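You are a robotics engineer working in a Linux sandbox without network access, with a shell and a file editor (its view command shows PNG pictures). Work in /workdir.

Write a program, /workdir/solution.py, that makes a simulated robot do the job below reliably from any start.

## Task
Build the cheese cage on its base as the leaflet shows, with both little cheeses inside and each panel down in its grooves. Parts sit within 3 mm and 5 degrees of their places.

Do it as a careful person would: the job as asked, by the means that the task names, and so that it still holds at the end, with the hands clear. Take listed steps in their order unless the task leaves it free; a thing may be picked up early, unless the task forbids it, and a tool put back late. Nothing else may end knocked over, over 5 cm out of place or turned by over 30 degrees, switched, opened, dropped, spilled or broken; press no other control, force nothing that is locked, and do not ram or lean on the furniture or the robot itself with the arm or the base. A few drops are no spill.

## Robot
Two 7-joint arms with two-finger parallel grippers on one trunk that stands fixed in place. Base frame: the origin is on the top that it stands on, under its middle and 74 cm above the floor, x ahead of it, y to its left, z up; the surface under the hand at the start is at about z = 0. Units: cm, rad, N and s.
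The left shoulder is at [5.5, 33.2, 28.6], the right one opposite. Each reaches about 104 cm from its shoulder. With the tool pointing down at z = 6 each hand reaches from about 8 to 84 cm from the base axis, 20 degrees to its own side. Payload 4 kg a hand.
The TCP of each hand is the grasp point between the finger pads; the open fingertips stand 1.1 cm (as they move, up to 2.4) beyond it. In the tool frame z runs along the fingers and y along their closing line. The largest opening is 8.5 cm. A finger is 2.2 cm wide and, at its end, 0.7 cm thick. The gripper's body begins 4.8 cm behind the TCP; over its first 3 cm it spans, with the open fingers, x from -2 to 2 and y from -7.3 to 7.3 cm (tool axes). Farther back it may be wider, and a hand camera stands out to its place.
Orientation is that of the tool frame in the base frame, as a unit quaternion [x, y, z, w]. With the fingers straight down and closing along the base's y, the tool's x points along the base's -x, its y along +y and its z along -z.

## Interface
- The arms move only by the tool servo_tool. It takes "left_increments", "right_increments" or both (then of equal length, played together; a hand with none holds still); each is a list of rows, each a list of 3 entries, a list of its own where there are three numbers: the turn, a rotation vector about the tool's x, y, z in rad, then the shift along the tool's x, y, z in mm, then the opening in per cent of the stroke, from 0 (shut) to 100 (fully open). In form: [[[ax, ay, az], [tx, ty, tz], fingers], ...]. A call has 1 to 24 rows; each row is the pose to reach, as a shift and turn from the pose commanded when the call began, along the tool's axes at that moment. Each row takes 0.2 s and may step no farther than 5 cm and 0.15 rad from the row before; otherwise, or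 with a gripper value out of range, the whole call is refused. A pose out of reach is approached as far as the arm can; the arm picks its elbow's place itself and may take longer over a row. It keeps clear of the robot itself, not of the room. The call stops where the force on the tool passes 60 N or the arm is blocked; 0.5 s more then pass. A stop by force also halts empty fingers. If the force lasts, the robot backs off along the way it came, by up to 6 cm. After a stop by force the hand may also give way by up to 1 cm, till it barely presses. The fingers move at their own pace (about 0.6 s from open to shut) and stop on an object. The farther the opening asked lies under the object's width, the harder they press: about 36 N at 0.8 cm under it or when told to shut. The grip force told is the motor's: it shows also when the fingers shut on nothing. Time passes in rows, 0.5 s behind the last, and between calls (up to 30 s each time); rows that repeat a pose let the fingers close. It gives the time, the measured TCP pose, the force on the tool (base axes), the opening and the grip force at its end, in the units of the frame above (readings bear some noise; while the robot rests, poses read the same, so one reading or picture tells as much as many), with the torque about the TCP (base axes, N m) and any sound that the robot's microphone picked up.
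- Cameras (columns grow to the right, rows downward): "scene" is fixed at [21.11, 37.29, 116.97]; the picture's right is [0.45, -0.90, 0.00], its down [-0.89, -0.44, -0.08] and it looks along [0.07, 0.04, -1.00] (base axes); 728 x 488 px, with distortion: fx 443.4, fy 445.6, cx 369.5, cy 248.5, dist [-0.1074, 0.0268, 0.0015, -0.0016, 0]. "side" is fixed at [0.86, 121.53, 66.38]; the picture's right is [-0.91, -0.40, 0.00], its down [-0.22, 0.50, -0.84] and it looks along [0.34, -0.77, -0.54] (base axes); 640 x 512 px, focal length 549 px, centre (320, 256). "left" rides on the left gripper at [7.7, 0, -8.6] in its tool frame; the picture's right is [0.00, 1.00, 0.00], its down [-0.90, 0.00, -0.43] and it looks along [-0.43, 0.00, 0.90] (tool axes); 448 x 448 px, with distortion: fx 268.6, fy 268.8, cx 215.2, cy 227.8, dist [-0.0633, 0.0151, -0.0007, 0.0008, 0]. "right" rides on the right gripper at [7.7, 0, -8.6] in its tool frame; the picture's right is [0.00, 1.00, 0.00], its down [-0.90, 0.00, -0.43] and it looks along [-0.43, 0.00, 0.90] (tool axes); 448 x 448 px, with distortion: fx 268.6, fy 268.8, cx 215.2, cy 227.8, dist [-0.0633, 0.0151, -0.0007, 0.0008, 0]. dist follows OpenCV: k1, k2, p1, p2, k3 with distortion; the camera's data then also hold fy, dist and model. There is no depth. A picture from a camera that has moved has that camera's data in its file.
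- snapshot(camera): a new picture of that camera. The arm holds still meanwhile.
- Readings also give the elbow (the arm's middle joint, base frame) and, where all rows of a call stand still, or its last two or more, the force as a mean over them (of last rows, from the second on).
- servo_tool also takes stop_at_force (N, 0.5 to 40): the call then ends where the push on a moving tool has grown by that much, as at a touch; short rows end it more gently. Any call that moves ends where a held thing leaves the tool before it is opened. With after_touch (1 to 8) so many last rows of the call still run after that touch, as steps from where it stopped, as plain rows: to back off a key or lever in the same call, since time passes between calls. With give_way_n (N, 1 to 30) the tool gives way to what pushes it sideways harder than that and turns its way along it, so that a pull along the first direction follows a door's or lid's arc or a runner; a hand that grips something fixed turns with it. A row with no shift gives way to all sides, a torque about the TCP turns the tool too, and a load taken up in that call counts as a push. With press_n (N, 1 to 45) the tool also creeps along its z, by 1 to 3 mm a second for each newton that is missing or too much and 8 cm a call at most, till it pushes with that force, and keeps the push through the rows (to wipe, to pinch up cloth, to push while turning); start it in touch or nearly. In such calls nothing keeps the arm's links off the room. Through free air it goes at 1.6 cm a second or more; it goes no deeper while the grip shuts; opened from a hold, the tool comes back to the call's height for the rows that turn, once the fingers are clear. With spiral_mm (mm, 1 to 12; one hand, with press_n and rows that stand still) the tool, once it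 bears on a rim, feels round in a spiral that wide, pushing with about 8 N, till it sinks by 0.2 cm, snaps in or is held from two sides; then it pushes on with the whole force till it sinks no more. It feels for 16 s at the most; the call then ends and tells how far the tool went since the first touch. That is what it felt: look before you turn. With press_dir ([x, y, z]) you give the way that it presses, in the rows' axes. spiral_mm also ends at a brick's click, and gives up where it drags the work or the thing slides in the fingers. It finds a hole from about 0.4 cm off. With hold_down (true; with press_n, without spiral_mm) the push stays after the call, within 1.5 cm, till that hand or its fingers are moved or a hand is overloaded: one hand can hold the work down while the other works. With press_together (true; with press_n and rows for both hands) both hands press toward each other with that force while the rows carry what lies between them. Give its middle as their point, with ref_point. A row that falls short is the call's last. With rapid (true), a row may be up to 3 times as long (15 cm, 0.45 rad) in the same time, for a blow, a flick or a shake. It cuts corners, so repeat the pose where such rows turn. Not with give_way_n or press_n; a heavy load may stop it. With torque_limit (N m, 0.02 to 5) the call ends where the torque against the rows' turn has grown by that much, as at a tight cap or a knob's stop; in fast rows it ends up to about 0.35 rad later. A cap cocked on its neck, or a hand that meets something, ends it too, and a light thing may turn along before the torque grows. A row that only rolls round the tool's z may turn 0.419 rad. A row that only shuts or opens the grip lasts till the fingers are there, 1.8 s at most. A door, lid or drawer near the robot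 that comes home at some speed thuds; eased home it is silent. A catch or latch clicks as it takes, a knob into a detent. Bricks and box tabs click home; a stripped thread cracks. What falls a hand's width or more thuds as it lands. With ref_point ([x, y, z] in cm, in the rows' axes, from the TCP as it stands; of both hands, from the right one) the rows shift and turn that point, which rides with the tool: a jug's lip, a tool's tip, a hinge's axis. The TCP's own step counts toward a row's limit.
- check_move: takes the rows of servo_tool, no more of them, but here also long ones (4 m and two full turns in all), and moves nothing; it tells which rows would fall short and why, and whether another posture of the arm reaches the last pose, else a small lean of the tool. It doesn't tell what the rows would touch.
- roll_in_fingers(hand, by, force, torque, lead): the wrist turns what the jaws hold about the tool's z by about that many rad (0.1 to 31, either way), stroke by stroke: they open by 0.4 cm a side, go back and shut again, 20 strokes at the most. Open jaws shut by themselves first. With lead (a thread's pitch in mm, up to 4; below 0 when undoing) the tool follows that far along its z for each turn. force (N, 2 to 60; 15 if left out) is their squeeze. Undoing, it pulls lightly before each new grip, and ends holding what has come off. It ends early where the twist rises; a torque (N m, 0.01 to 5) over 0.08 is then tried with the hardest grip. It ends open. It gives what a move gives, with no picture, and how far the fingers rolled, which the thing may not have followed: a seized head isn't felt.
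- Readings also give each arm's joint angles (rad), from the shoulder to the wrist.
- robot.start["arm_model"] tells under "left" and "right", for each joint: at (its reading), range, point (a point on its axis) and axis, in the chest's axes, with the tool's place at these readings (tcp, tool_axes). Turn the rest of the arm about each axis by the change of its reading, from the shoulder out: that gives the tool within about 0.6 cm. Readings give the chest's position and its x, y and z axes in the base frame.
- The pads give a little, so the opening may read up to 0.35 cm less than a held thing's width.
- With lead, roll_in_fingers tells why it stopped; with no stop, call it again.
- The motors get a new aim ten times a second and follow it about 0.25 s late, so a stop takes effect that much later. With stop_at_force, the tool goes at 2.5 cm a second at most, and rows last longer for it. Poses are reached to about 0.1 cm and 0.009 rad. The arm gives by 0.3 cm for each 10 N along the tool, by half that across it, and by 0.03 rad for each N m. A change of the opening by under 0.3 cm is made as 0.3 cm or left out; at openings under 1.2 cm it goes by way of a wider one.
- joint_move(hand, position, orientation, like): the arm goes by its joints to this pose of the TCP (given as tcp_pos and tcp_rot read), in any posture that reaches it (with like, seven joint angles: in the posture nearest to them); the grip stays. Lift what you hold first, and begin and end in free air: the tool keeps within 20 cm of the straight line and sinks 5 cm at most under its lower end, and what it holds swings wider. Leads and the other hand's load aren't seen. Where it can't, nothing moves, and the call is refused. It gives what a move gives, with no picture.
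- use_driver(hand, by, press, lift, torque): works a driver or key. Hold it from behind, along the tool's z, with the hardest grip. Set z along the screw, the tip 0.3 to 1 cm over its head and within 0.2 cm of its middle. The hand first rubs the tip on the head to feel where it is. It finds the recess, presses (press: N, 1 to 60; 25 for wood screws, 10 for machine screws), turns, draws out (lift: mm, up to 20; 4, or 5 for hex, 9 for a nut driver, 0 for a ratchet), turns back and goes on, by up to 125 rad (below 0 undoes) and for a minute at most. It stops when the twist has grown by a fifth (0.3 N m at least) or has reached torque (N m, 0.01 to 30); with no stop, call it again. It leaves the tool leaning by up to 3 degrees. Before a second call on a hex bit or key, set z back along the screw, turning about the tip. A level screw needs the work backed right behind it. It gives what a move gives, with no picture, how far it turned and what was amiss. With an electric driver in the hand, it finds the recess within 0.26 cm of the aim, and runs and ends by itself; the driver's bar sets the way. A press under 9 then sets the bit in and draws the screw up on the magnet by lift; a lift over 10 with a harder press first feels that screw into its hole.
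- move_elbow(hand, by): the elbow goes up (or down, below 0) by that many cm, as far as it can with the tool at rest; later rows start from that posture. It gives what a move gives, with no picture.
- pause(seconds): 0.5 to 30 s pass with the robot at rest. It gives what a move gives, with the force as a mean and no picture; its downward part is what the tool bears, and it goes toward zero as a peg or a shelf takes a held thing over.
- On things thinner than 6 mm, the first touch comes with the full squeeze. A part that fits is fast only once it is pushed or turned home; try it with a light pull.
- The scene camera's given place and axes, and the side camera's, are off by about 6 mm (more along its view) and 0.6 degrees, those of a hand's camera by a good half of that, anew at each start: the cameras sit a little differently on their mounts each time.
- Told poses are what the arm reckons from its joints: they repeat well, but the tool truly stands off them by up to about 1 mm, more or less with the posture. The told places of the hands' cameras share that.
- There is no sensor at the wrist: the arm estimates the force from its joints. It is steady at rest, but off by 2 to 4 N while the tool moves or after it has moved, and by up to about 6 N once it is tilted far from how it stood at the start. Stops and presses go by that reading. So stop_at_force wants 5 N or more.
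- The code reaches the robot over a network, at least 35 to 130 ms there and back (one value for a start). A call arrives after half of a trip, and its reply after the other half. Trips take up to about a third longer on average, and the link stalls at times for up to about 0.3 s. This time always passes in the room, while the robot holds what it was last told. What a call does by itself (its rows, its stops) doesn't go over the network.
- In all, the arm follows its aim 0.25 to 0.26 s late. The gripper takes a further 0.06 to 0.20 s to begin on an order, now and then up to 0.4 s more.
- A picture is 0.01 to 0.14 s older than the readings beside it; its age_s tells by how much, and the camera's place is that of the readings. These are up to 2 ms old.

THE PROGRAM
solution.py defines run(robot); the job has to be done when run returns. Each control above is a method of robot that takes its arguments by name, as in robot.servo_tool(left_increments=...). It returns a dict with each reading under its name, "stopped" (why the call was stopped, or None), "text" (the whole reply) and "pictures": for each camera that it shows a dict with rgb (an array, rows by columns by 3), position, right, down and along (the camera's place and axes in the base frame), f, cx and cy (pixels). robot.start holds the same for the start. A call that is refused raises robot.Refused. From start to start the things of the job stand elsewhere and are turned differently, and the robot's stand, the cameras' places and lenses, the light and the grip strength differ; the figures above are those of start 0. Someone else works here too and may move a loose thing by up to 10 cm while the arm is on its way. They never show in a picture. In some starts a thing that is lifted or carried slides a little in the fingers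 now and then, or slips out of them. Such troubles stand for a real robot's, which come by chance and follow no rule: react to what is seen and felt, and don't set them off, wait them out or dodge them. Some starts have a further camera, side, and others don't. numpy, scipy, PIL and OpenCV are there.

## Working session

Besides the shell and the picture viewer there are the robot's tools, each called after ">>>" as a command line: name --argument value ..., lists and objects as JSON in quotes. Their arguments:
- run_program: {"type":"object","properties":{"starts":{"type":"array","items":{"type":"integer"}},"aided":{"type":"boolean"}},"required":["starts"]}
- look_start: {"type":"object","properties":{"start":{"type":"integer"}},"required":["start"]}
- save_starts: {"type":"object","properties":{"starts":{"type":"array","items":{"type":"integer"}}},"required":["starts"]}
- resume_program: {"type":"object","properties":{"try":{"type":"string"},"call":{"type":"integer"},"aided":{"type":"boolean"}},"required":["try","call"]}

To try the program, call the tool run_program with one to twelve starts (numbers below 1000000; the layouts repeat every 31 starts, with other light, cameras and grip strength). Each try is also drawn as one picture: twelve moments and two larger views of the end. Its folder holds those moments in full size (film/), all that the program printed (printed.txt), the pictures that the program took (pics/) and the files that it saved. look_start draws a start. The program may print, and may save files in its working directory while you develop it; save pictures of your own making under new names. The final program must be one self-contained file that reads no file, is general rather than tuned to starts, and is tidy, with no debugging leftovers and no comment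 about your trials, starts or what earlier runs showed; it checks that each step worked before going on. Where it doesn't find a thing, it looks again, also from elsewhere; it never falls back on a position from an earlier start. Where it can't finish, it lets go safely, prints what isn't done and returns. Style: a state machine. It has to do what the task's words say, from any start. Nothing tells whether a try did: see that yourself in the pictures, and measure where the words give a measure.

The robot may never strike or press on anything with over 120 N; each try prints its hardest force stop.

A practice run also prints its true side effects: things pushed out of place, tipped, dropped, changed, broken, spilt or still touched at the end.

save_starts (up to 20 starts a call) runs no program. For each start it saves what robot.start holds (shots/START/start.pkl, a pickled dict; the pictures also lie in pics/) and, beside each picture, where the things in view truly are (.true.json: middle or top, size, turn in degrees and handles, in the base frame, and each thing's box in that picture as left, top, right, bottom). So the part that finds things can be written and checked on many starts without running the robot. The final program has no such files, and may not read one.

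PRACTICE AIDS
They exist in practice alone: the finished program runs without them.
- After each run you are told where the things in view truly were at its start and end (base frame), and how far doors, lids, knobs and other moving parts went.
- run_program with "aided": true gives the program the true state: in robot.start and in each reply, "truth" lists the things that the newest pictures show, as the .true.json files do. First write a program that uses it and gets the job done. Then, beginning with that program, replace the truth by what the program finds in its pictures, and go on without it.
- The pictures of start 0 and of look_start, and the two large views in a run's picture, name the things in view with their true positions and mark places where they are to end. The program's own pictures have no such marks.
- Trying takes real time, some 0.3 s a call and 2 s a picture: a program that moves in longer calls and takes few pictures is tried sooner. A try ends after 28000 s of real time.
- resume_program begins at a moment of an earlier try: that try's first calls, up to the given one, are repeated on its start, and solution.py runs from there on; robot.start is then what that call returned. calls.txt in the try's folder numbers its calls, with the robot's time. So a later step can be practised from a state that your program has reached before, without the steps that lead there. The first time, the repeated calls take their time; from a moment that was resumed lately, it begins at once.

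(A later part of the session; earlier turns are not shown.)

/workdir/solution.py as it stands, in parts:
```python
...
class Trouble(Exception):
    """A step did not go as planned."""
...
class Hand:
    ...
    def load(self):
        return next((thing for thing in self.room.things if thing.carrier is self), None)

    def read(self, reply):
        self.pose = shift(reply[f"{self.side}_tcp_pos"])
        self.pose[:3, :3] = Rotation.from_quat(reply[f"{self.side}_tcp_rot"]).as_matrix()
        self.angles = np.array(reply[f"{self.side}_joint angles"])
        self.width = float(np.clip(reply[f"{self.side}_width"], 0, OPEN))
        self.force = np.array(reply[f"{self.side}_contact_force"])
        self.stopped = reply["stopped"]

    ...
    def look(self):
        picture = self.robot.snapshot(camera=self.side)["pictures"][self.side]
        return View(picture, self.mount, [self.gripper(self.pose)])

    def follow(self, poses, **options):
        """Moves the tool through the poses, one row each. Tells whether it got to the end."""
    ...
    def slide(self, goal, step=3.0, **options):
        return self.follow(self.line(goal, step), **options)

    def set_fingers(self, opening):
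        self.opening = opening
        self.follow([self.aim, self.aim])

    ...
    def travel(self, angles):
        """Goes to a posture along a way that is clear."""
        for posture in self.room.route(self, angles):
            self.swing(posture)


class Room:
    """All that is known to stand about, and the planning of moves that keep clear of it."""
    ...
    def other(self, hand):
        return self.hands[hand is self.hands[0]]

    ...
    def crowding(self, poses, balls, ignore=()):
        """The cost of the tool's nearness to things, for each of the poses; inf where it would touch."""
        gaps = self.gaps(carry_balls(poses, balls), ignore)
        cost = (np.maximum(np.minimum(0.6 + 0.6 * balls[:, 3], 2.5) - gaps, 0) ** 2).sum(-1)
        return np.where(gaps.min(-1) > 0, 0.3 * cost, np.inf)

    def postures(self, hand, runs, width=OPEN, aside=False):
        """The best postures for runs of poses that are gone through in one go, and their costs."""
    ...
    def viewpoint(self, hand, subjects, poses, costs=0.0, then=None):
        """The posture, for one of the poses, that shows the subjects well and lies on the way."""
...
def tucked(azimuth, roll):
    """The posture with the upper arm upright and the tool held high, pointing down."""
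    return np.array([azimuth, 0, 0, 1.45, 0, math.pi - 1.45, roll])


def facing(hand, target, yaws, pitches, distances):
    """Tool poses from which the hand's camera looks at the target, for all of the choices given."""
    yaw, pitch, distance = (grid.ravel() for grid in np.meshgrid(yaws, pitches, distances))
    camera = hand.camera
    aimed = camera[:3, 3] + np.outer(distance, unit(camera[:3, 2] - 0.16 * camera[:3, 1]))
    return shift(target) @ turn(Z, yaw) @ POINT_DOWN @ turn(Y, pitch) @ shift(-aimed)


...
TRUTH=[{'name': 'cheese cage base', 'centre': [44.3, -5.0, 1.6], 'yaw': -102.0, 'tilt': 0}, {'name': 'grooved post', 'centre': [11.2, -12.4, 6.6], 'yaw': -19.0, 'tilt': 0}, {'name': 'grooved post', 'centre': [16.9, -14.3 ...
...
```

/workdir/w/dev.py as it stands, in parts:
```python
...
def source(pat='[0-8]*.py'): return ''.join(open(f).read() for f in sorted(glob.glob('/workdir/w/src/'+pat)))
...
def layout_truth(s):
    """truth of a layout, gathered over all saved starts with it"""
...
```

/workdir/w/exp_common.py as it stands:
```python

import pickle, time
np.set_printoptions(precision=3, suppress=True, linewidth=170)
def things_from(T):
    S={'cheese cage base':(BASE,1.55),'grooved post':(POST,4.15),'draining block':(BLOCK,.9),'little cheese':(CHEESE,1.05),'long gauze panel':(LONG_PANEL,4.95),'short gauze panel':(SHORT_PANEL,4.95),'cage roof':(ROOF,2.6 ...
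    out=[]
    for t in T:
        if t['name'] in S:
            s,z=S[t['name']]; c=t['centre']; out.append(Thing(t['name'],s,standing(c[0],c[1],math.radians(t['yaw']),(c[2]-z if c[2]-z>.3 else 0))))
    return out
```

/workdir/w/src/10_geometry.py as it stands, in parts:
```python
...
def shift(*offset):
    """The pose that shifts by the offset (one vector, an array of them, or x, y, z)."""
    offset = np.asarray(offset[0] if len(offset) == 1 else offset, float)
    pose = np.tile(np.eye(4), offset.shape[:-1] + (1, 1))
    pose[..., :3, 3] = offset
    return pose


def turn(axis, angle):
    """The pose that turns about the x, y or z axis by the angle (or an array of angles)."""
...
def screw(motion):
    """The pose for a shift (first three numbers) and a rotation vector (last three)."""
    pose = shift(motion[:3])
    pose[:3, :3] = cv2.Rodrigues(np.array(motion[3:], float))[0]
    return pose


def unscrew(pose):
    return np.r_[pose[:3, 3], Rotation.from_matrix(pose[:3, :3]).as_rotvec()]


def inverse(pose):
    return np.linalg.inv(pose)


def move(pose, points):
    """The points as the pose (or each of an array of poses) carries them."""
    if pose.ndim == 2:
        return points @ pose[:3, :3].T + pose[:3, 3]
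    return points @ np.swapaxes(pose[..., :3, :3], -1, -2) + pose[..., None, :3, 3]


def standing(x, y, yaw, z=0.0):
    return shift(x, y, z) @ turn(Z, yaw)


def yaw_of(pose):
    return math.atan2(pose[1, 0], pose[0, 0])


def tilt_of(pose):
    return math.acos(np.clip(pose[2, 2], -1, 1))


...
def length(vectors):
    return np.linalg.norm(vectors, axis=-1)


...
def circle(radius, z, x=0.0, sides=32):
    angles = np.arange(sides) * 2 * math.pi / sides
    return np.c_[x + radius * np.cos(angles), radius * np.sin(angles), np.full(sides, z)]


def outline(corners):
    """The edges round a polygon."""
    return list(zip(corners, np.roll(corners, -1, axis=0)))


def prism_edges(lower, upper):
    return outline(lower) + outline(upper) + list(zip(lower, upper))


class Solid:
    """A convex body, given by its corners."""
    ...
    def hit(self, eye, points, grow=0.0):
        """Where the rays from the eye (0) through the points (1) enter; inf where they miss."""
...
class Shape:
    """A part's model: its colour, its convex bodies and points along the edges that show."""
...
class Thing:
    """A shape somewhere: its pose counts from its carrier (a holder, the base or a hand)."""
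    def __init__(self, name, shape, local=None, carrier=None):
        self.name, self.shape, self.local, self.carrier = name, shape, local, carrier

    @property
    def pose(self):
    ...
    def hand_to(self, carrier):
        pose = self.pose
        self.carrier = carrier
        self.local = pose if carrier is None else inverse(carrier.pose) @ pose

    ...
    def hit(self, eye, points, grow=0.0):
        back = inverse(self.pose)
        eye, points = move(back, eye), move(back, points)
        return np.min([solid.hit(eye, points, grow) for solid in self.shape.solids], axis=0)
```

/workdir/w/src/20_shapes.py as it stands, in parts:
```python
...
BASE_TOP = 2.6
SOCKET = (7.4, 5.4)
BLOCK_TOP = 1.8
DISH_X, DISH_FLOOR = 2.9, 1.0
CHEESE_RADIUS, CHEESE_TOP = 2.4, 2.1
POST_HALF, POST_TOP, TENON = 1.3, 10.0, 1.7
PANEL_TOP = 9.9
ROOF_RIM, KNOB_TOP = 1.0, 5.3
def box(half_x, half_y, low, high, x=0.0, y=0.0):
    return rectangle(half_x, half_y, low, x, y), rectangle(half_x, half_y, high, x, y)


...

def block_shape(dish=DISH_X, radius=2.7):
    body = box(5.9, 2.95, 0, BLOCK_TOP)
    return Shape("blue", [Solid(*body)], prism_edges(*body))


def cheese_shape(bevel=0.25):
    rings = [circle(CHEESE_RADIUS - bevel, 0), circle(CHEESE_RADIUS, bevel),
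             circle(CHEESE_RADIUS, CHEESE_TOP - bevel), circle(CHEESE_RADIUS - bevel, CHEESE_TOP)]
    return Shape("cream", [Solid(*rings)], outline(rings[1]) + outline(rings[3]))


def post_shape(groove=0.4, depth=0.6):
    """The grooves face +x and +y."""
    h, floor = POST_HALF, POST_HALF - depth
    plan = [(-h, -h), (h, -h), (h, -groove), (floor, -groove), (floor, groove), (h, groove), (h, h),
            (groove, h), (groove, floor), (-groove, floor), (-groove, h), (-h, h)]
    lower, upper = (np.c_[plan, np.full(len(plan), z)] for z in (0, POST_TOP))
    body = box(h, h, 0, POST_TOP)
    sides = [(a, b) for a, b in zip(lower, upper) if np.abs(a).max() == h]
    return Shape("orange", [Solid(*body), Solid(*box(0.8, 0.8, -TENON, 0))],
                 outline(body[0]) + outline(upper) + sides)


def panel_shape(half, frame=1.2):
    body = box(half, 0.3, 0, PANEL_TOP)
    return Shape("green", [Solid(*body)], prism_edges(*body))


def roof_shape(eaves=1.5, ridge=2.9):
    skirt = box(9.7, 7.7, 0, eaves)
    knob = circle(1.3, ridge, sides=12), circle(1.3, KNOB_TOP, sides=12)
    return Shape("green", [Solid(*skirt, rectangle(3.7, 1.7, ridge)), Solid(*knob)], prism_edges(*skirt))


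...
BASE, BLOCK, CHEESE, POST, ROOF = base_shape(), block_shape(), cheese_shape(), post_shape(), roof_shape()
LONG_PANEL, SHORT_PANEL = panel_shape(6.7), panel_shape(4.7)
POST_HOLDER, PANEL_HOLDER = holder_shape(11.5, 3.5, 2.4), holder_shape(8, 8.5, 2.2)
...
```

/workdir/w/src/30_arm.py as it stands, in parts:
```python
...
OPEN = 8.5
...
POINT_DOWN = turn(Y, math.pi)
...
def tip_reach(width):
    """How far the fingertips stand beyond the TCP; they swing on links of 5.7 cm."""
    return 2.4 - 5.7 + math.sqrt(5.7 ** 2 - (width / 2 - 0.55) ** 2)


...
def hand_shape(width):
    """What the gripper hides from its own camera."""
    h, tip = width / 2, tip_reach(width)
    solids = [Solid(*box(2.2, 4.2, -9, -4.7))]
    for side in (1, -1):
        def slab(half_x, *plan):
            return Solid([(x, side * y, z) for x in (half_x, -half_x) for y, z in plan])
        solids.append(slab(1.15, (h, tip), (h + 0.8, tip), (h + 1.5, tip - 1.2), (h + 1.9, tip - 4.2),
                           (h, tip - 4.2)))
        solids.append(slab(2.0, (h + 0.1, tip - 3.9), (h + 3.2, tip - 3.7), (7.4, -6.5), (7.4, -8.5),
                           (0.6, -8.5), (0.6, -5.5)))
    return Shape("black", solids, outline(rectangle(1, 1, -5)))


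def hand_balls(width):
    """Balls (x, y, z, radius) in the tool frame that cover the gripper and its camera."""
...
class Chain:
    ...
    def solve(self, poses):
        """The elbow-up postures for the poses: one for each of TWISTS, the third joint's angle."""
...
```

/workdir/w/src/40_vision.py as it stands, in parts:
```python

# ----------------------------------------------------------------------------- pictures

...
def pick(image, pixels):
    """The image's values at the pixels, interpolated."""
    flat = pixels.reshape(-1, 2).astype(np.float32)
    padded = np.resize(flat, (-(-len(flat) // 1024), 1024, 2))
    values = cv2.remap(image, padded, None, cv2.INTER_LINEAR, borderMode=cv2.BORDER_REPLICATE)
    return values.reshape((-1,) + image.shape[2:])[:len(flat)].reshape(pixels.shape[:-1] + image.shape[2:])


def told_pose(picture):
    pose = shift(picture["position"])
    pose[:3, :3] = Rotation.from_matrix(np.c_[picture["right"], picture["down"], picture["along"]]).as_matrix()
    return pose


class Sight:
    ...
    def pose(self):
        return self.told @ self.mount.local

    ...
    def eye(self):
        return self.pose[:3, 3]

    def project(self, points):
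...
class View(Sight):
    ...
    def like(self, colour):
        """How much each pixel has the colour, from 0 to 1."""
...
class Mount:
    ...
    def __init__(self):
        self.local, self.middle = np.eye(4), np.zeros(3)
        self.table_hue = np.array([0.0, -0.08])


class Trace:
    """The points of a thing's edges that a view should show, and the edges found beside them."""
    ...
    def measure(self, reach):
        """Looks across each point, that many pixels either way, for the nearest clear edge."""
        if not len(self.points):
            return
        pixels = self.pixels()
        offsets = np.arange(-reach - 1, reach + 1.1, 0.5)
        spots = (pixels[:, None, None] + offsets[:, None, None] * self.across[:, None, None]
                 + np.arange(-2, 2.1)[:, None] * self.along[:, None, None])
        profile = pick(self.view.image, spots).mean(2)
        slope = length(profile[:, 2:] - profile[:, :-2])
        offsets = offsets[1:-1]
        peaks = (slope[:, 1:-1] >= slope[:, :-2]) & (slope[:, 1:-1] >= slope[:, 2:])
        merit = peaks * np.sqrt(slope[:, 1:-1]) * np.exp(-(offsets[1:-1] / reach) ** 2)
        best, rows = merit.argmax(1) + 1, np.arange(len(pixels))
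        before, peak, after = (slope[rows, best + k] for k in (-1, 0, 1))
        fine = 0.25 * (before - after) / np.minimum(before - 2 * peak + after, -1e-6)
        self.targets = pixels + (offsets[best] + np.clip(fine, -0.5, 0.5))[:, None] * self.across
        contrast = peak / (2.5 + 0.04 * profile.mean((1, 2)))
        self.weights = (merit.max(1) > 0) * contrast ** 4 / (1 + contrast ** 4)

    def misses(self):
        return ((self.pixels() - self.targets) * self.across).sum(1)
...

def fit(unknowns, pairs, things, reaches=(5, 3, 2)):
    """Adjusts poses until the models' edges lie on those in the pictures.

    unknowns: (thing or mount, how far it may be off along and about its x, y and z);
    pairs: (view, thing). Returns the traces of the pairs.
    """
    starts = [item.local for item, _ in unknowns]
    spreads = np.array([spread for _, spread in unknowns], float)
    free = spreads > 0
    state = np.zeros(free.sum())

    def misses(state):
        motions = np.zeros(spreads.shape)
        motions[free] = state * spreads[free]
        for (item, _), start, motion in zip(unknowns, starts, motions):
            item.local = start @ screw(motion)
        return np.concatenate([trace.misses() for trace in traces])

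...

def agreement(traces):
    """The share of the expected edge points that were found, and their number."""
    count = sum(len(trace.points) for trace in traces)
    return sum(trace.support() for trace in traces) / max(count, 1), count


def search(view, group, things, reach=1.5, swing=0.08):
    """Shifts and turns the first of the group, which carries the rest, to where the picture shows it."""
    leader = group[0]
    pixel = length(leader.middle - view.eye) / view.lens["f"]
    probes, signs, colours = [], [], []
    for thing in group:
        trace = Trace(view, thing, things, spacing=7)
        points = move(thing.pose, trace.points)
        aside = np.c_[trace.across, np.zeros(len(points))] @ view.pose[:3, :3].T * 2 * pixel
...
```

View /workdir/w/a.png

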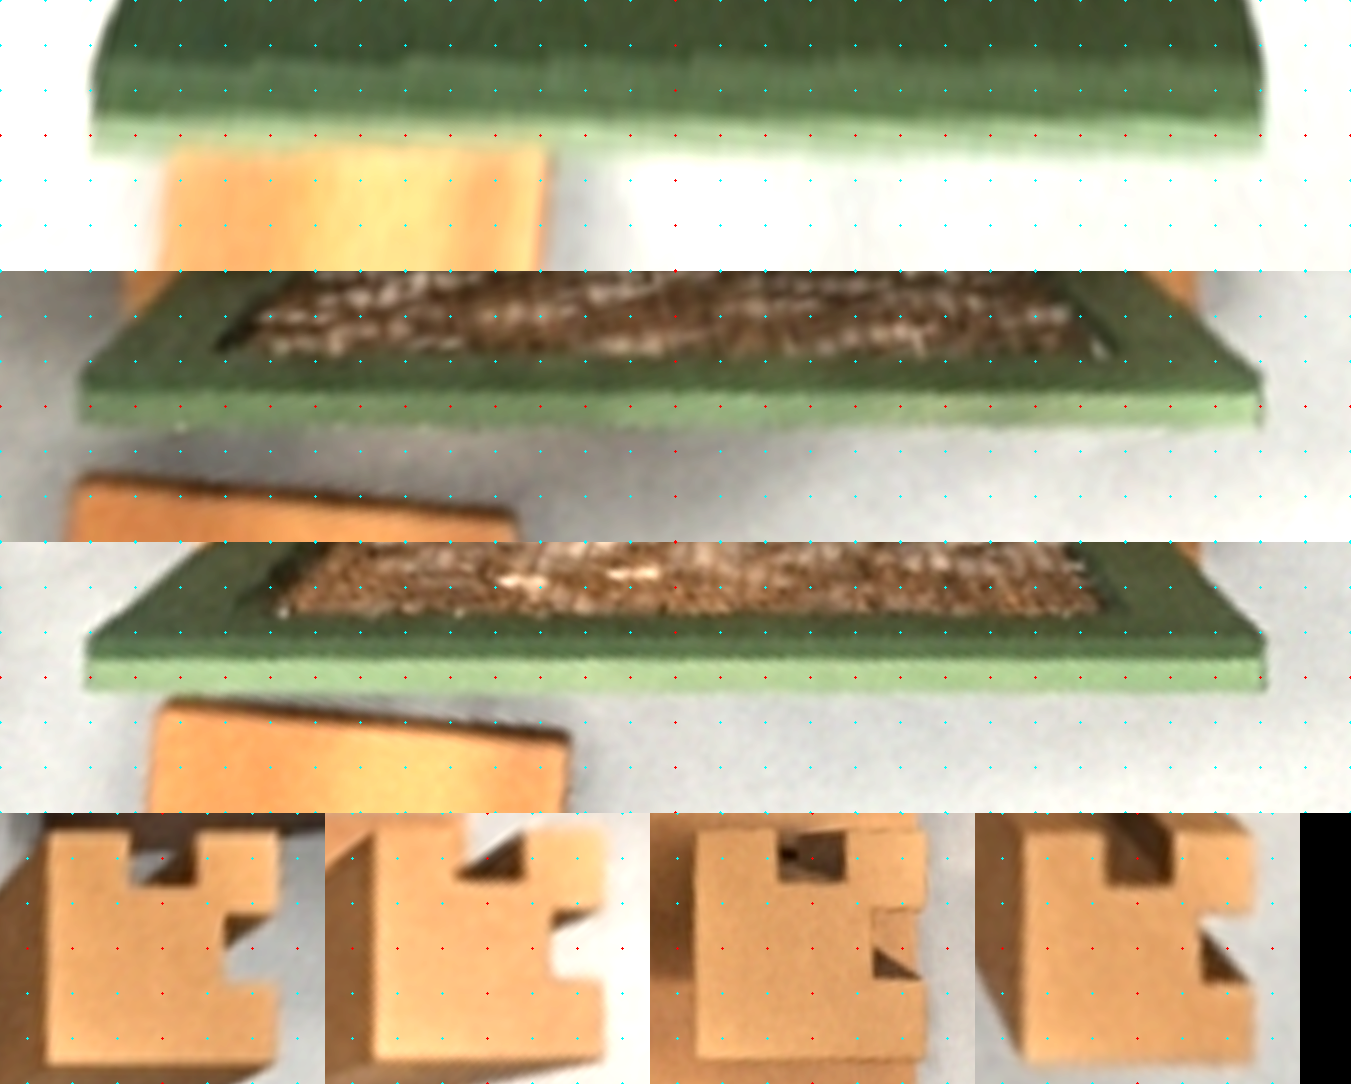

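```bash
cd /workdir/w
python3 - <<'E'
import re
s=open('src/20_shapes.py').read()
s=s.replace('SOCKET = (7.4, 5.4)','SOCKET = (7.43, 5.43)').replace('DISH_X, DISH_FLOOR = 2.9, 1.0','DISH_X, DISH_FLOOR = 2.85, 1.0')
s=s.replace('''def block_shape(dish=DISH_X, radius=2.7):
    body = box(5.9, 2.95, 0, BLOCK_TOP)
    return Shape("blue", [Solid(*body)], prism_edges(*body))''','''def block_shape():
    body = box(5.9, 2.92, 0, BLOCK_TOP)
    dishes = outline(circle(2.68, BLOCK_TOP, DISH_X)) + outline(circle(2.68, BLOCK_TOP, -DISH_X))
    return Shape("blue", [Solid(*body)], prism_edges(*body) + dishes)''')
s=s.replace('bevel=0.25','bevel=0.27').replace('groove=0.4,','groove=0.38,').replace('eaves=1.5','eaves=1.45')
s=s.replace('''    body = box(half, 0.3, 0, PANEL_TOP)
    return Shape("green", [Solid(*body)], prism_edges(*body))''','''    body = box(half, 0.3, 0.8, PANEL_TOP - 0.8)
    ends = box(half - 0.15, 0.19, 0, PANEL_TOP)
    return Shape("green", [Solid(*body, *ends)], outline(ends[0]) + outline(ends[1]) + list(zip(*body))
                 + list(zip(body[1], ends[1])) + list(zip(body[0], ends[0])))''')
open('src/20_shapes.py','w').write(s)

s=open('src/40_vision.py').read()
s=s.replace('''    unknowns: (thing or mount, how far it may be off along and about its x, y and z);
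    pairs: (view, thing). Returns the traces of the pairs.
    """
    starts = [item.local for item, _ in unknowns]
''','''    unknowns: (thing or mount, how far it may be off along and about the x, y and z of its pivot);
    pairs: (view, thing). Returns the traces of the pairs.
    """
    starts = [(item.local @ item.pivot, inverse(item.pivot)) for item, _ in unknowns]
''').replace('''        for (item, _), start, motion in zip(unknowns, starts, motions):
            item.local = start @ screw(motion)''','''        for (item, _), (start, back), motion in zip(unknowns, starts, motions):
            item.local = start @ screw(motion) @ back''').replace('self.local, self.middle = np.eye(4), np.zeros(3)','self.local = self.pivot = np.eye(4)')
a=s.index('def search(')
s=s[:a]+'''def spread_out(**reaches):
    """Poses on a grid, e.g. x=(1, 0.2) for shifts along x of up to 1 in steps of 0.2, or turn_z=(...)."""
    poses = np.eye(4)[None]
    for name, (reach, step) in reaches.items():
        amounts = np.linspace(-reach, reach, 1 + 2 * math.ceil(reach / step))
        axis = np.eye(3)["xyz".index(name[-1])]
        steps = turn(axis, amounts) if name.startswith("turn") else shift(np.outer(amounts, axis))
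        poses = (poses[:, None] @ steps).reshape(-1, 4, 4)
    return poses


def search(view, group, things, motions):
    """Gives the first of the group, which carries the rest, the motion that suits the picture best."""
    leader = group[0]
    probes, signs, colours = [], [], []
    for thing in group:
        trace = Trace(view, thing, things, spacing=7)
        points = move(thing.pose, trace.points)
        aside = np.c_[trace.across, np.zeros(len(points))] @ view.pose[:3, :3].T
        aside *= 2 * length(points - view.eye)[:, None] / view.lens["f"]
        pairs = np.stack([points + aside, points - aside], 1)
        same = [other for other in things + [thing] if other.shape.colour == thing.shape.colour]
        covered = np.any([np.isfinite(other.hit(view.eye, pairs)) for other in same], axis=0)
        probes.append(pairs)
        signs.append(covered[:, 0] * 1.0 - covered[:, 1])
        colours += [thing.shape.colour] * len(points)
    probes, signs, colours = np.vstack(probes), np.concatenate(signs), np.array(colours)
    if len(probes) < 8:
        return
    pivot = leader.pose @ leader.pivot
    probes = move(inverse(pivot), probes.reshape(-1, 3))
    scores = []
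    for some in np.array_split(motions, 1 + len(motions) // 500):
        moved = move(pivot @ some, probes)
        pixels = view.project(moved).reshape(len(some), -1, 2, 2)
        seen = pick(view.image, pixels)
        step = length(seen[:, :, 0] - seen[:, :, 1]) / (8 + 0.12 * seen.mean((2, 3)))
        score = (0.6 * step ** 2 / (1 + step ** 2)).sum(1)
        for colour in set(colours):
            likeness = pick(view.like(colour), pixels[:, colours == colour])
            score += (likeness[..., 0] - likeness[..., 1]) @ signs[colours == colour]
        scores.append(score - 0.015 * len(signs) * length(moved - probes @ pivot[:3, :3].T - pivot[:3, 3]).mean(1))
    leader.local = leader.local @ leader.pivot @ motions[np.concatenate(scores).argmax()] @ inverse(leader.pivot)

'''
open('src/40_vision.py','w').write(s)
s=open('src/10_geometry.py').read()
s=s.replace('''self.name, self.shape, self.local, self.carrier = name, shape, local, carrier
''','''self.name, self.shape, self.local, self.carrier = name, shape, local, carrier
        self.pivot = np.eye(4)
''')
open('src/10_geometry.py','w').write(s)
s=open('src/30_arm.py').read()
a=s.index('    solids = [Solid(*box(2.2'); b=s.index('    return Shape("black"')
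s=s[:a]+'''    solids = [Solid(*box(2.1, 3.8, -9, -5.9))]
    for side in (1, -1):
        def slab(half_x, *plan):
            return Solid([(x, side * y, z) for x in (half_x, -half_x) for y, z in plan])
        solids.append(slab(1.1, (h + 0.1, tip - 0.1), (h + 0.7, tip - 0.1), (h + 1.1, tip - 1.2),
                           (h + 1.5, tip - 4.4), (h + 0.1, tip - 4.4)))
        solids.append(slab(1.9, (h + 0.2, tip - 4.6), (h + 2.6, tip - 4.8), (7, -7), (7, -8.5),
                           (0.6, -8.5), (0.6, -6.5)))
'''+s[b:]
open('src/30_arm.py','w').write(s)
E
cat > src/70_job.py <<'E'

# ----------------------------------------------------------------------------- the job

ON_TABLE = (0.4, 0.4, 0, 0, 0, 0.05)
MOUNT_PLAY = (0.4, 0.4, 0.6, 0.008, 0.008, 0.008)
CARRY_HEIGHT = 14.0
QUARTERS = np.arange(4) * math.pi / 2
ALL_ROUND = np.arange(24) * math.pi / 12


class Kind:
    """How one kind of part is held and where it goes.

    width: what the jaws shut on; depth: how far below the part's top the fingertips reach;
    yaws, leans: the tool's turns about the part's axis and about the closing line that may be used;
    turns: the part's own turns that look alike; engage: how far it sinks into its place.
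    """

    def __init__(self, name, shape, width, depth, spare, yaws, leans, turns, engage, places):
        self.name, self.shape, self.width, self.depth, self.spare = name, shape, width, depth, spare
        self.yaws, self.leans, self.turns, self.engage = yaws, leans, turns, engage
        self.places = places

    def grips(self):
        """Tool poses in the part's frame, and their leans."""
        yaw, lean = (grid.ravel() for grid in np.meshgrid(self.yaws, self.leans))
        across = 0.5 * np.sin(lean)
        inset = min(self.depth * 0.6, 1.6) * np.cos(lean)
        lowest = inset * np.cos(lean) + (1.1 - np.abs(across)) * np.abs(np.sin(lean))
        height = self.shape.corners[:, 2].max() - self.depth + lowest
        anchor = np.c_[-across, 0 * lean, tip_reach(self.width) - inset]
        return turn(Z, yaw) @ shift(np.outer(height, Z)) @ POINT_DOWN @ turn(Y, lean) @ shift(-anchor), lean


def leans(most, step=0.15):
    return np.arange(-most, most + 0.01, step)


HALVES = QUARTERS[::2]
KINDS = [
    Kind("draining block", BLOCK, 5.85, 1.1, 2.0, HALVES, leans(0.75), HALVES, 0.5, [shift(0, 0, BASE_TOP)]),
    Kind("cheese", CHEESE, 4.8, 1.15, 2.2, ALL_ROUND, leans(1.2, 0.2), ALL_ROUND, 0.8,
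         [shift(x, 0, BASE_TOP + DISH_FLOOR) for x in (DISH_X, -DISH_X)]),
    Kind("post", POST, 2.6, 3.2, 1.5, QUARTERS, leans(0.75), [0], TENON,
         [standing(a * SOCKET[0], b * SOCKET[1], yaw, BASE_TOP)
          for (a, b), yaw in zip(((-1, -1), (1, -1), (1, 1), (-1, 1)), QUARTERS)]),
    Kind("long panel", LONG_PANEL, 0.6, 2.6, 1.5, HALVES, leans(0.9), HALVES, POST_TOP,
         [shift(0, y, BASE_TOP) for y in (SOCKET[1], -SOCKET[1])]),
    Kind("short panel", SHORT_PANEL, 0.6, 2.6, 1.5, HALVES, leans(0.9), HALVES, POST_TOP,
         [standing(x, 0, math.pi / 2, BASE_TOP) for x in (SOCKET[0], -SOCKET[0])]),
    Kind("roof", ROOF, 2.6, 2.0, 2.5, ALL_ROUND, leans(0.6), HALVES, ROOF_RIM,
         [shift(0, 0, BASE_TOP + POST_TOP - ROOF_RIM)]),
]


def raised(poses, height):
    return shift(np.multiply.outer(height, Z)) @ poses


class Plan:
    """Which hand takes which part, in which grip, to which place."""

    def __init__(self, cost, hand, kind, part, grip, place, seat):
        self.cost, self.hand, self.kind, self.part = cost, hand, kind, part
        self.grip, self.place, self.seat = grip, place, seat


class Job:
    STAND_OFF = 9.0

    def __init__(self, robot):
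        self.robot, self.room = robot, Room(robot)
        self.base = self.plan = None
        self.filled = {}
        self.calibrated = set()

    def run(self):
        state = self.survey
        while state:
            print(f"[{state.__name__}]", self.plan.kind.name if self.plan else "")
            state = state()

    # -- helpers

    def parts(self, shape):
        return [thing for thing in self.room.things if thing.shape is shape]

    def group(self, thing):
        """The thing with all that it carries."""
        return [thing] + [other for other in self.room.things if other.carrier is thing]

    def park(self, hand):
        outward = 1.75 * np.sign(hand.chain.shoulder[1]) * hand.chain.signs[0]
        goal = tucked(outward, np.clip(hand.angles[6], -2.5, 2.5))
        if np.abs(goal - hand.angles).max() > 0.4:
            hand.travel(goal)

    def locate(self, view, thing, reach=1.0, swing=0.06):
        """Refits a thing that stands on the table, with all that it carries."""
        group, things = self.group(thing), self.room.things
        step = 2.5 * length(thing.middle - view.eye) / view.lens["f"]
        motions = spread_out(x=(reach, step), y=(reach, step), turn_z=(swing, step / thing.shape.radius))
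        search(view, group, things, motions)
        return agreement(fit([(thing, ON_TABLE)], [(view, member) for member in group], things))

    def calibrate(self, hand):
        """Learns where the hand's camera truly sits, from views of the base from all round."""
        views, base = [], self.base
        bearing = math.atan2(*(base.middle - hand.chain.shoulder)[1::-1])
        rounds = [(-0.6, 0.25, 21), (-2.0, -0.1, 28), (-3.5, 0.3, 28), (-5.0, -0.1, 22)]
        if hand.side == "left":
            rounds = [(-yaw, pitch, distance) for yaw, pitch, distance in rounds]
        for yaw, pitch, distance in rounds[::1 if abs(hand.angles[6] - 2) < abs(hand.angles[6] + 2) else -1]:
            poses = facing(hand, base.middle, bearing + yaw + np.arange(-0.5, 0.6, 0.25),
                           pitch + np.arange(-0.3, 0.4, 0.15), (distance, distance + 3, distance + 7))
            posture = self.room.viewpoint(hand, [base], poses)
            if posture is not None:
                hand.travel(posture)
                views.append(hand.look())
        start, spots = base.local, []
        for view in views:
            base.local = start
            self.locate(view, base, reach=2.2, swing=0.1)
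            spots.append(base.local)
        base.local = start
        copies = [Thing("base", BASE, spot) for spot in spots]
        others = [thing for thing in self.room.things if thing is not base]
        unknowns = [(hand.mount, MOUNT_PLAY), (base, ON_TABLE)]
        traces = [Trace(view, copy, others) for view, copy in zip(views, copies)]
        for trace in traces:
            trace.weights[:], trace.thing = 1, base
        adjust(unknowns, [traces], [20])
        traces = fit(unknowns, [(view, thing) for view in views for thing in self.group(base)],
                     self.room.things, (6, 4, 3, 2))
        print("  mount", hand.side, unscrew(hand.mount.local), agreement(traces), unscrew(base.local))
        self.calibrated.add(hand)

    def pick_runs(self, part, grips):
        at = part.pose @ grips
        lift = CARRY_HEIGHT - move(part.pose, part.shape.corners)[:, 2].min()
        return np.stack([at @ shift(-self.STAND_OFF * Z), at, raised(at, lift)], -3)

    def place_runs(self, kind, seats, grips):
        at = self.base.pose @ seats @ grips
        lift = CARRY_HEIGHT - seats[..., 2, 3] - kind.shape.corners[:, 2].min()
        return np.stack([raised(at, lift), at], -3)

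    def rate(self, hand, runs, kind, opening, ignore):
        """The costs of going through each of the runs of poses, and the postures for them."""
        keys, first, index = np.unique(runs.round(3).reshape(len(runs), -1) + 0.0, axis=0,
                                       return_index=True, return_inverse=True)
        runs = runs[first]
        cost = np.max([self.room.crowding(runs, hand_balls(width), ignore).max(-1)
                       for width in (kind.width, opening)], axis=0)
        angles, clear = np.zeros(runs.shape[:2] + (7,)), np.isfinite(cost)
        if clear.any():
            angles[clear], strain = self.room.postures(hand, runs[clear], aside=True)
            cost[clear] += strain
        return cost[index.ravel()], angles[index.ravel()]

    def plans(self, kind, parts, places):
        grips, lean = kind.grips()
        for hand in self.room.hands:
            seats = np.array([kind.places[place] @ turn(Z, angle) for place in places for angle in kind.turns])
            runs = self.place_runs(kind, seats[:, None], grips[None])
            put, put_angles = self.rate(hand, runs.reshape(-1, 2, 4, 4), kind, kind.width + 1, [])
            put, put_angles = put.reshape(len(seats), -1), put_angles[:, 0].reshape(len(seats), -1, 7)
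            for part in parts:
                take, angles = self.rate(hand, self.pick_runs(part, grips), kind, kind.width + kind.spare, [part])
                cost = take + put + 2 * lean ** 2 + 0.1 * np.abs(put_angles - angles[:, 2]).max(-1)
                cost += 0.06 * np.abs(angles[:, 0] - hand.angles).max(-1)
                cost += 0 if self.plan and hand is self.plan.hand else 0.7
                s, g = np.unravel_index(cost.argmin(), cost.shape)
                if np.isfinite(cost[s, g]):
                    yield Plan(cost[s, g], hand, kind, part, grips[g], places[s // len(kind.turns)], seats[s])

    def reach(self, hand, run):
        """Goes to the first pose of a run, in a posture that suits all of it."""
        angles, cost = self.room.postures(hand, run[None], hand.width)
        if not np.isfinite(cost[0]):
            raise Trouble(f"the {hand.side} hand can't reach there")
        hand.travel(angles[0, 0])
        hand.slide(run[0])

    def settle(self, hand, goal, point):
        """Corrects the aim until a point that rides with the tool truly is where the goal has it."""
        for _ in range(4):
            miss = move(goal, point) - move(hand.pose, point)
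            if length(miss[:2]) < 0.04:
                break
            hand.follow([shift(0.8 * miss) @ hand.aim])
        print("  settled", move(goal, point) - move(hand.pose, point), unscrew(inverse(goal) @ hand.pose)[3:])

    # -- states

    def survey(self):
        for hand in self.room.hands:
            hand.slide(raised(hand.pose, 40 - hand.pose[2, 3]))
        self.find_all()
        for hand in self.room.hands:
            self.park(hand)
        return self.choose

    def choose(self):
        for kind in KINDS:
            places = [place for place in range(len(kind.places)) if (kind, place) not in self.filled]
            if places:
                break
        else:
            return self.finish
        parts = [part for part in self.parts(kind.shape) if part not in self.filled.values()]
        plans = list(self.plans(kind, parts, places))
        if not plans:
            raise Trouble(f"no way to put a {kind.name} in place")
        self.plan = plan = min(plans, key=lambda plan: plan.cost)
        print("  plan", plan.hand.side, kind.name, plan.part.middle, "cost %.1f lean %.2f" % (plan.cost, math.pi - tilt_of(plan.grip)))
        self.park(self.room.other(plan.hand))
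        if plan.hand not in self.calibrated:
            self.calibrate(plan.hand)
        return self.approach

    def approach(self):
        plan, hand, part = self.plan, self.plan.hand, self.plan.part
        hand.opening = OPEN
        self.reach(hand, self.pick_runs(part, plan.grip))
        view, before = hand.look(), part.pose
        holder = part.carrier or part
        share = self.locate(view, holder, reach=1.5, swing=0.1)
        if part.carrier:
            share = share, agreement(fit([(part, (0.2, 0.05, 0, 0, 0, 0.02))], [(view, part)], self.room.things))
        print("  located", share, part.middle, unscrew(inverse(before) @ part.pose))
        return self.grasp

    def grasp(self):
        plan, hand, part, kind = self.plan, self.plan.hand, self.plan.part, self.plan.kind
        _, at, lifted = self.pick_runs(part, plan.grip)
        hand.opening = min(kind.width + kind.spare, OPEN)
        hand.slide(at @ shift(0, 0, -kind.depth - 1.5), step=2)
        hand.slide(at, step=0.5, stop_at_force=10)
        self.settle(hand, at, np.zeros(3))
        hand.set_fingers(0)
        print("  shut", hand.width, hand.force, hand.stopped)
        part.hand_to(hand)
        part.local = inverse(plan.grip)
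        part.pivot = plan.grip @ shift(0, 0, 1)
        hand.slide(raised(hand.aim, 2.5), step=0.6)
        hand.slide(raised(hand.aim, lifted[2, 3] - hand.aim[2, 3]), step=2.5)
        print("  lifted", hand.width, hand.force, hand.stopped)
        return self.carry

    def carry(self):
        plan, hand, part, kind = self.plan, self.plan.hand, self.plan.part, self.plan.kind
        self.reach(hand, self.place_runs(kind, plan.seat, inverse(part.local)))
        return self.insert

    def insert(self):
        plan, hand, part, kind = self.plan, self.plan.hand, self.plan.part, self.plan.kind
        things = self.room.things
        goal = self.base.pose @ plan.seat @ inverse(part.local)
        hand.slide(raised(goal, kind.engage + 1.5), step=2)
        view, before, base_before = hand.look(), part.local, self.base.local
        held = agreement(fit([(part, (0.2, 0.03, 0.2, 0.005, 0.03, 0.02 if kind.shape is ROOF else 0.003))],
                             [(view, part)], things))
        seen = agreement(fit([(self.base, (0.1, 0.1, 0, 0, 0, 0.01))],
                             [(view, thing) for thing in self.group(self.base)], things, (3, 2)))
        print("  held", hand.width, held, unscrew(inverse(before) @ part.local), "base", seen,
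              unscrew(inverse(base_before) @ self.base.local)[[0, 1, 5]])
        goal = self.base.pose @ plan.seat @ inverse(part.local)
        foot = move(part.local, kind.shape.corners[:, 2].min() * Z)
        hand.slide(raised(goal, kind.engage + 0.4), step=1)
        self.settle(hand, raised(goal, kind.engage + 0.4), foot)
        for height, step in ((max(kind.engage - 0.8, 0.4), 0.12), (0.4, 0.5), (-0.5, 0.1)):
            if not hand.slide(raised(hand.aim, goal[2, 3] + height - hand.aim[2, 3]), step, stop_at_force=7):
                break
        print("  down", move(hand.pose, foot) - move(goal, foot), hand.force, hand.stopped)
        if hand.pose[2, 3] - goal[2, 3] > 0.6:
            raise Trouble("stuck")
        return self.release

    def release(self):
        plan, hand, part, kind = self.plan, self.plan.hand, self.plan.part, self.plan.kind
        hand.set_fingers(kind.width + 1)
        part.carrier, part.local, part.pivot = self.base, plan.seat, np.eye(4)
        self.filled[kind, plan.place] = part
        hand.slide(raised(hand.aim, kind.depth + 1), step=1)
        hand.opening = OPEN
        hand.slide(raised(hand.aim, 5))
        return self.verify

    def verify(self):
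        plan, hand, part, kind = self.plan, self.plan.hand, self.plan.part, self.plan.kind
        yaw = yaw_of(hand.pose @ POINT_DOWN)
        poses = facing(hand, self.base.middle + 3 * Z, yaw + np.arange(-3, 3, 0.4), np.arange(-0.3, 0.5, 0.15), (24, 28, 32))
        hand.travel(self.room.viewpoint(hand, [self.base, part], poses))
        view, base_before = hand.look(), self.base.local
        seen = agreement(fit([(self.base, ON_TABLE)], [(view, self.base)], self.room.things))
        share = agreement(fit([(part, (0.2, 0.2, 0.2, 0.02, 0.02, 0.03))], [(view, part)], self.room.things))
        print("  verify", share, unscrew(inverse(plan.seat) @ part.local), "base", seen,
              unscrew(inverse(base_before) @ self.base.local)[[0, 1, 5]])
        return self.choose

    def finish(self):
        for hand in self.room.hands:
            self.park(hand)

E
python3 - <<'E'
s=open('/workdir/w/src/40_vision.py').read()
a=s.index('def fit('); b=s.index('def agreement')
s=s[:a]+'''def adjust(unknowns, rounds, reaches):
    """Moves things and mounts until the traces' points lie on their targets, round by round.

    unknowns: (thing or mount, how far it may be off along and about the x, y and z of its pivot).
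    """
    starts = [(item.local @ item.pivot, inverse(item.pivot)) for item, _ in unknowns]
    spreads = np.array([spread for _, spread in unknowns], float)
    free = spreads > 0
    state = np.zeros(free.sum())

    def misses(state):
        motions = np.zeros(spreads.shape)
        motions[free] = state * spreads[free]
        for (item, _), (start, back), motion in zip(unknowns, starts, motions):
            item.local = start @ screw(motion) @ back
        return np.concatenate([trace.misses() for trace in traces])

    for reach, traces in zip(reaches, rounds):
        trust = np.concatenate([trace.weights * np.where(trace.crowded, 0.15, 1) for trace in traces])
        miss = misses(state)
        slopes = np.array([(misses(state + 0.01 * step) - miss) / 0.01 for step in np.eye(len(state))]).T
        change = np.zeros(len(state))
        for scale in np.geomspace(reach / 2, max(reach / 5, 0.45), 6):
            weighted = slopes.T * trust / (1 + ((miss + slopes @ change) / scale) ** 2) ** 1.5
            change = -np.linalg.solve(weighted @ slopes + np.eye(len(state)), weighted @ miss + state)
        state = state + change
        misses(state)
    return traces


def fit(unknowns, pairs, things, reaches=(5, 3, 2)):
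    """Fits the edges of the pairs (view, thing) to those in the pictures. Returns their traces."""
    rounds = ([Trace(view, thing, things).measure(reach) for view, thing in pairs] for reach in reaches)
    return adjust(unknowns, rounds, reaches)


'''+s[b:]
s=s.replace('''        if not len(self.points):
            return
        pixels = self.pixels()''','''        if not len(self.points):
            return self
        pixels = self.pixels()''').replace('''contrast ** 4 / (1 + contrast ** 4)
''','''contrast ** 4 / (1 + contrast ** 4)
        return self
''')
open('/workdir/w/src/40_vision.py','w').write(s)
E
cat > exp2.py <<'E'
def find_all(self):
    T=things_from(TRUTH[min(TRUTH,key=lambda k: np.abs(np.subtract(KEY[k],self.robot.start['pictures']['scene']['position'])).sum())])
    self.room.things=T; self.base=self.parts(BASE)[0]
    for t in T:
        if t.shape is POST: t.hand_to(self.parts(POST_HOLDER)[0])
        if t.shape in (LONG_PANEL,SHORT_PANEL): t.hand_to(self.parts(PANEL_HOLDER)[0])
Job.find_all=find_all
def run(robot):
    Job(robot).run()
E
cat > mkexp.py <<'E'
from dev import *
S=[int(a) for a in sys.argv[2].split(',')]
T={s:[{k:t[k] for k in('name','centre','yaw','tilt')} for t in layout_truth(s)] for s in S}
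K={s:load(s)['pictures']['scene']['position'].tolist() for s in S}
open('/workdir/solution.py','w').write(source(sys.argv[3] if len(sys.argv)>3 else '[0-7]*.py')+open('/workdir/w/exp_common.py').read()+f'TRUTH={T!r}\nKEY={K!r}\n'+open(sys.argv[1]).read())
E
python3 mkexp.py exp2.py 2,3; python3 -c "import sys; sys.path.insert(0,'/workdir'); import solution"
```

```text
(no output)
```

>>> run_program --starts '[2]'

```text
start 2: the program ran to its end; ended at 501 s after 317 calls; force stops 0; side effects: none; picture: runs/009_start2/film.png
truly, at the start (base frame, cm): cheese cage base middle [44.3, -5.0, 1.6], turned -102.0 degrees; grooved post middle [11.2, -12.4, 6.6], turned -19.0 degrees; grooved post middle [16.9, -14.3, 6.6], turned -19.0 degrees; grooved post middle [22.6, -16.2, 6.6], turned -19.0 degrees; grooved post middle [28.3, -18.1, 6.6], turned -19.0 degrees; draining block middle [17.7, -1.7, 0.9], turned 14.0 degrees; little cheese middle [61.5, 8.1, 1.1], turned -14.0 degrees; little cheese middle [76.5, -20.2, 1.1], turned -14.0 degrees; long gauze panel middle [72.9, -5.7, 5.6], turned 95.0 degrees; long gauze panel middle [68.5, -6.1, 5.6], turned 95.0 degrees; short gauze panel middle [64.2, -6.5, 5.6], turned 95.0 degrees; short gauze panel middle [59.8, -6.9, 5.6], turned 95.0 degrees; cage roof middle [15.8, 13.2, 2.7], turned 1.0 degrees; leaflet middle [54.6, 25.6, 13.3], turned -9.0 degrees; panel holder middle [66.3, -6.3, 1.1], turned 95.0 degrees; post holder middle [19.7, -15.2, 1.2], turned -19.0 degrees
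truly, at the end (base frame, cm): cheese cage base middle [44.3, -5.0, 1.6], turned -102.0 degrees; grooved post middle [48.1, -13.4, 6.8], turned 78.0 degrees; grooved post middle [51.2, 1.2, 6.8], turned 168.0 degrees; grooved post middle [40.5, 3.5, 6.8], turned -101.0 degrees; grooved post middle [37.4, -11.2, 6.8], turned -12.0 degrees; draining block middle [44.3, -5.0, 3.5], turned 78.0 degrees; little cheese middle [44.9, -2.1, 4.9], turned -30.0 degrees; little cheese middle [43.6, -7.7, 4.9], turned 51.0 degrees; long gauze panel middle [39.0, -3.8, 7.6], turned 78.0 degrees; long gauze panel middle [49.7, -6.1, 7.6], turned 78.0 degrees; short gauze panel middle [42.8, -12.2, 7.6], turned 168.0 degrees; short gauze panel middle [45.9, 2.3, 7.6], turned 168.0 degrees; cage roof middle [44.4, -5.0, 14.2], turned 78.0 degrees; leaflet middle [15.0, 58.1, 13.3], turned 180.0 degrees
 -0.018] [-0.004  0.     0.001]
  shut 0.6 [-0.3 -1.   2.4] None
  lifted 0.6 [-0.8 -1.3  0.2] None
[carry] short panel
[insert] short panel
  held 0.6 (0.8450619833809989, 112) [-0.147 -0.005 -0.053 -0.001  0.01   0.   ] base (0.8756326746805912, 708) [ 0.026 -0.003 -0.005]
  settled [-0.009 -0.02   0.037] [ 0.     0.001 -0.002]
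  down [-0.011 -0.06   0.033] [0.1 0.2 2.8] stopped in row 10 (left hand): the force on the tool changed by as much as was asked; the commanded pose now lies on the row's line, as far along as the tool got
[release] short panel
[verify] short panel
  verify (0.9933053313708696, 61) [-0.071 -0.027 -0.041 -0.    -0.003 -0.009] base (0.9056687242402806, 127) [-0.025 -0.036  0.006]
[choose] short panel
  plan left short panel [64.17  -6.412  5.6  ] cost 0.5 lean 0.30
[approach] short panel
  located ((0.9820718383789062, 225), (0.9361298624674479, 75)) [64.151 -6.355  5.6  ] [ 0.059  0.014  0.     0.     0.    -0.004]
[grasp] short panel
  settled [0.01  0.001 0.043] [-0.001 -0.002  0.002]
  shut 0.6 [-0.8 -1.1  0.7] None
  lifted 0.6 [ 0.7 -0.5  0.2] None
[carry] short panel
[insert] short panel
  held 0.6 (0.8929878306166034, 107) [-0.127 -0.013 -0.078  0.001  0.011 -0.001] base (0.8424282497829861, 675) [-0.047  0.076  0.002]
  settled [ 0.022 -0.006  0.042] [ 0.    -0.001  0.002]
  down [ 0.055 -0.103 -0.041] [-2.6  0.4  5.9] None
[release] short panel
[verify] short panel
  verify (0.9424299310754847, 54) [ 0.007 -0.156 -0.056 -0.013  0.001 -0.002] base (0.7315281550089519, 120) [ 0.068 -0.053 -0.002]
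[choose] short panel
  plan left roof [15.8  13.2   2.65] cost 0.4 lean 0.30
[approach] roof
  located (0.7134874386894972, 266) [15.825 13.391  2.65 ] [0.029 0.19  0.    0.    0.    0.   ]
[grasp] roof
  settled [ 0.016 -0.043  0.011] [ 0.002  0.002 -0.   ]
  shut 2.56 [-1.3 -1.5  1.5] None
  lifted 2.56 [-0.6 -2.1 -0.8] None
[carry] roof
[insert] roof
  held 2.56 (0.6500079409061419, 289) [ 0.12  -0.071  0.091 -0.008 -0.001 -0.002] base (0.8594117473278727, 112) [-0.001  0.007 -0.001]
  settled [ 0.007 -0.022  0.019] [-0.001 -0.001 -0.003]
  down [ 0.024 -0.036 -0.039] [ 0.4 -0.5  2.7] stopped in row 9 (left hand): the force on the tool changed by as much as was asked; the commanded pose now lies on the row's line, as far along as the tool got
[release] roof
[verify] roof
  verify (0.8683546350357381, 282) [ 0.187 -0.122 -0.02   0.    -0.001 -0.   ] base (0.8924678291861466, 127) [ 0.133 -0.002  0.003]
[choose] roof
[finish] roof
```

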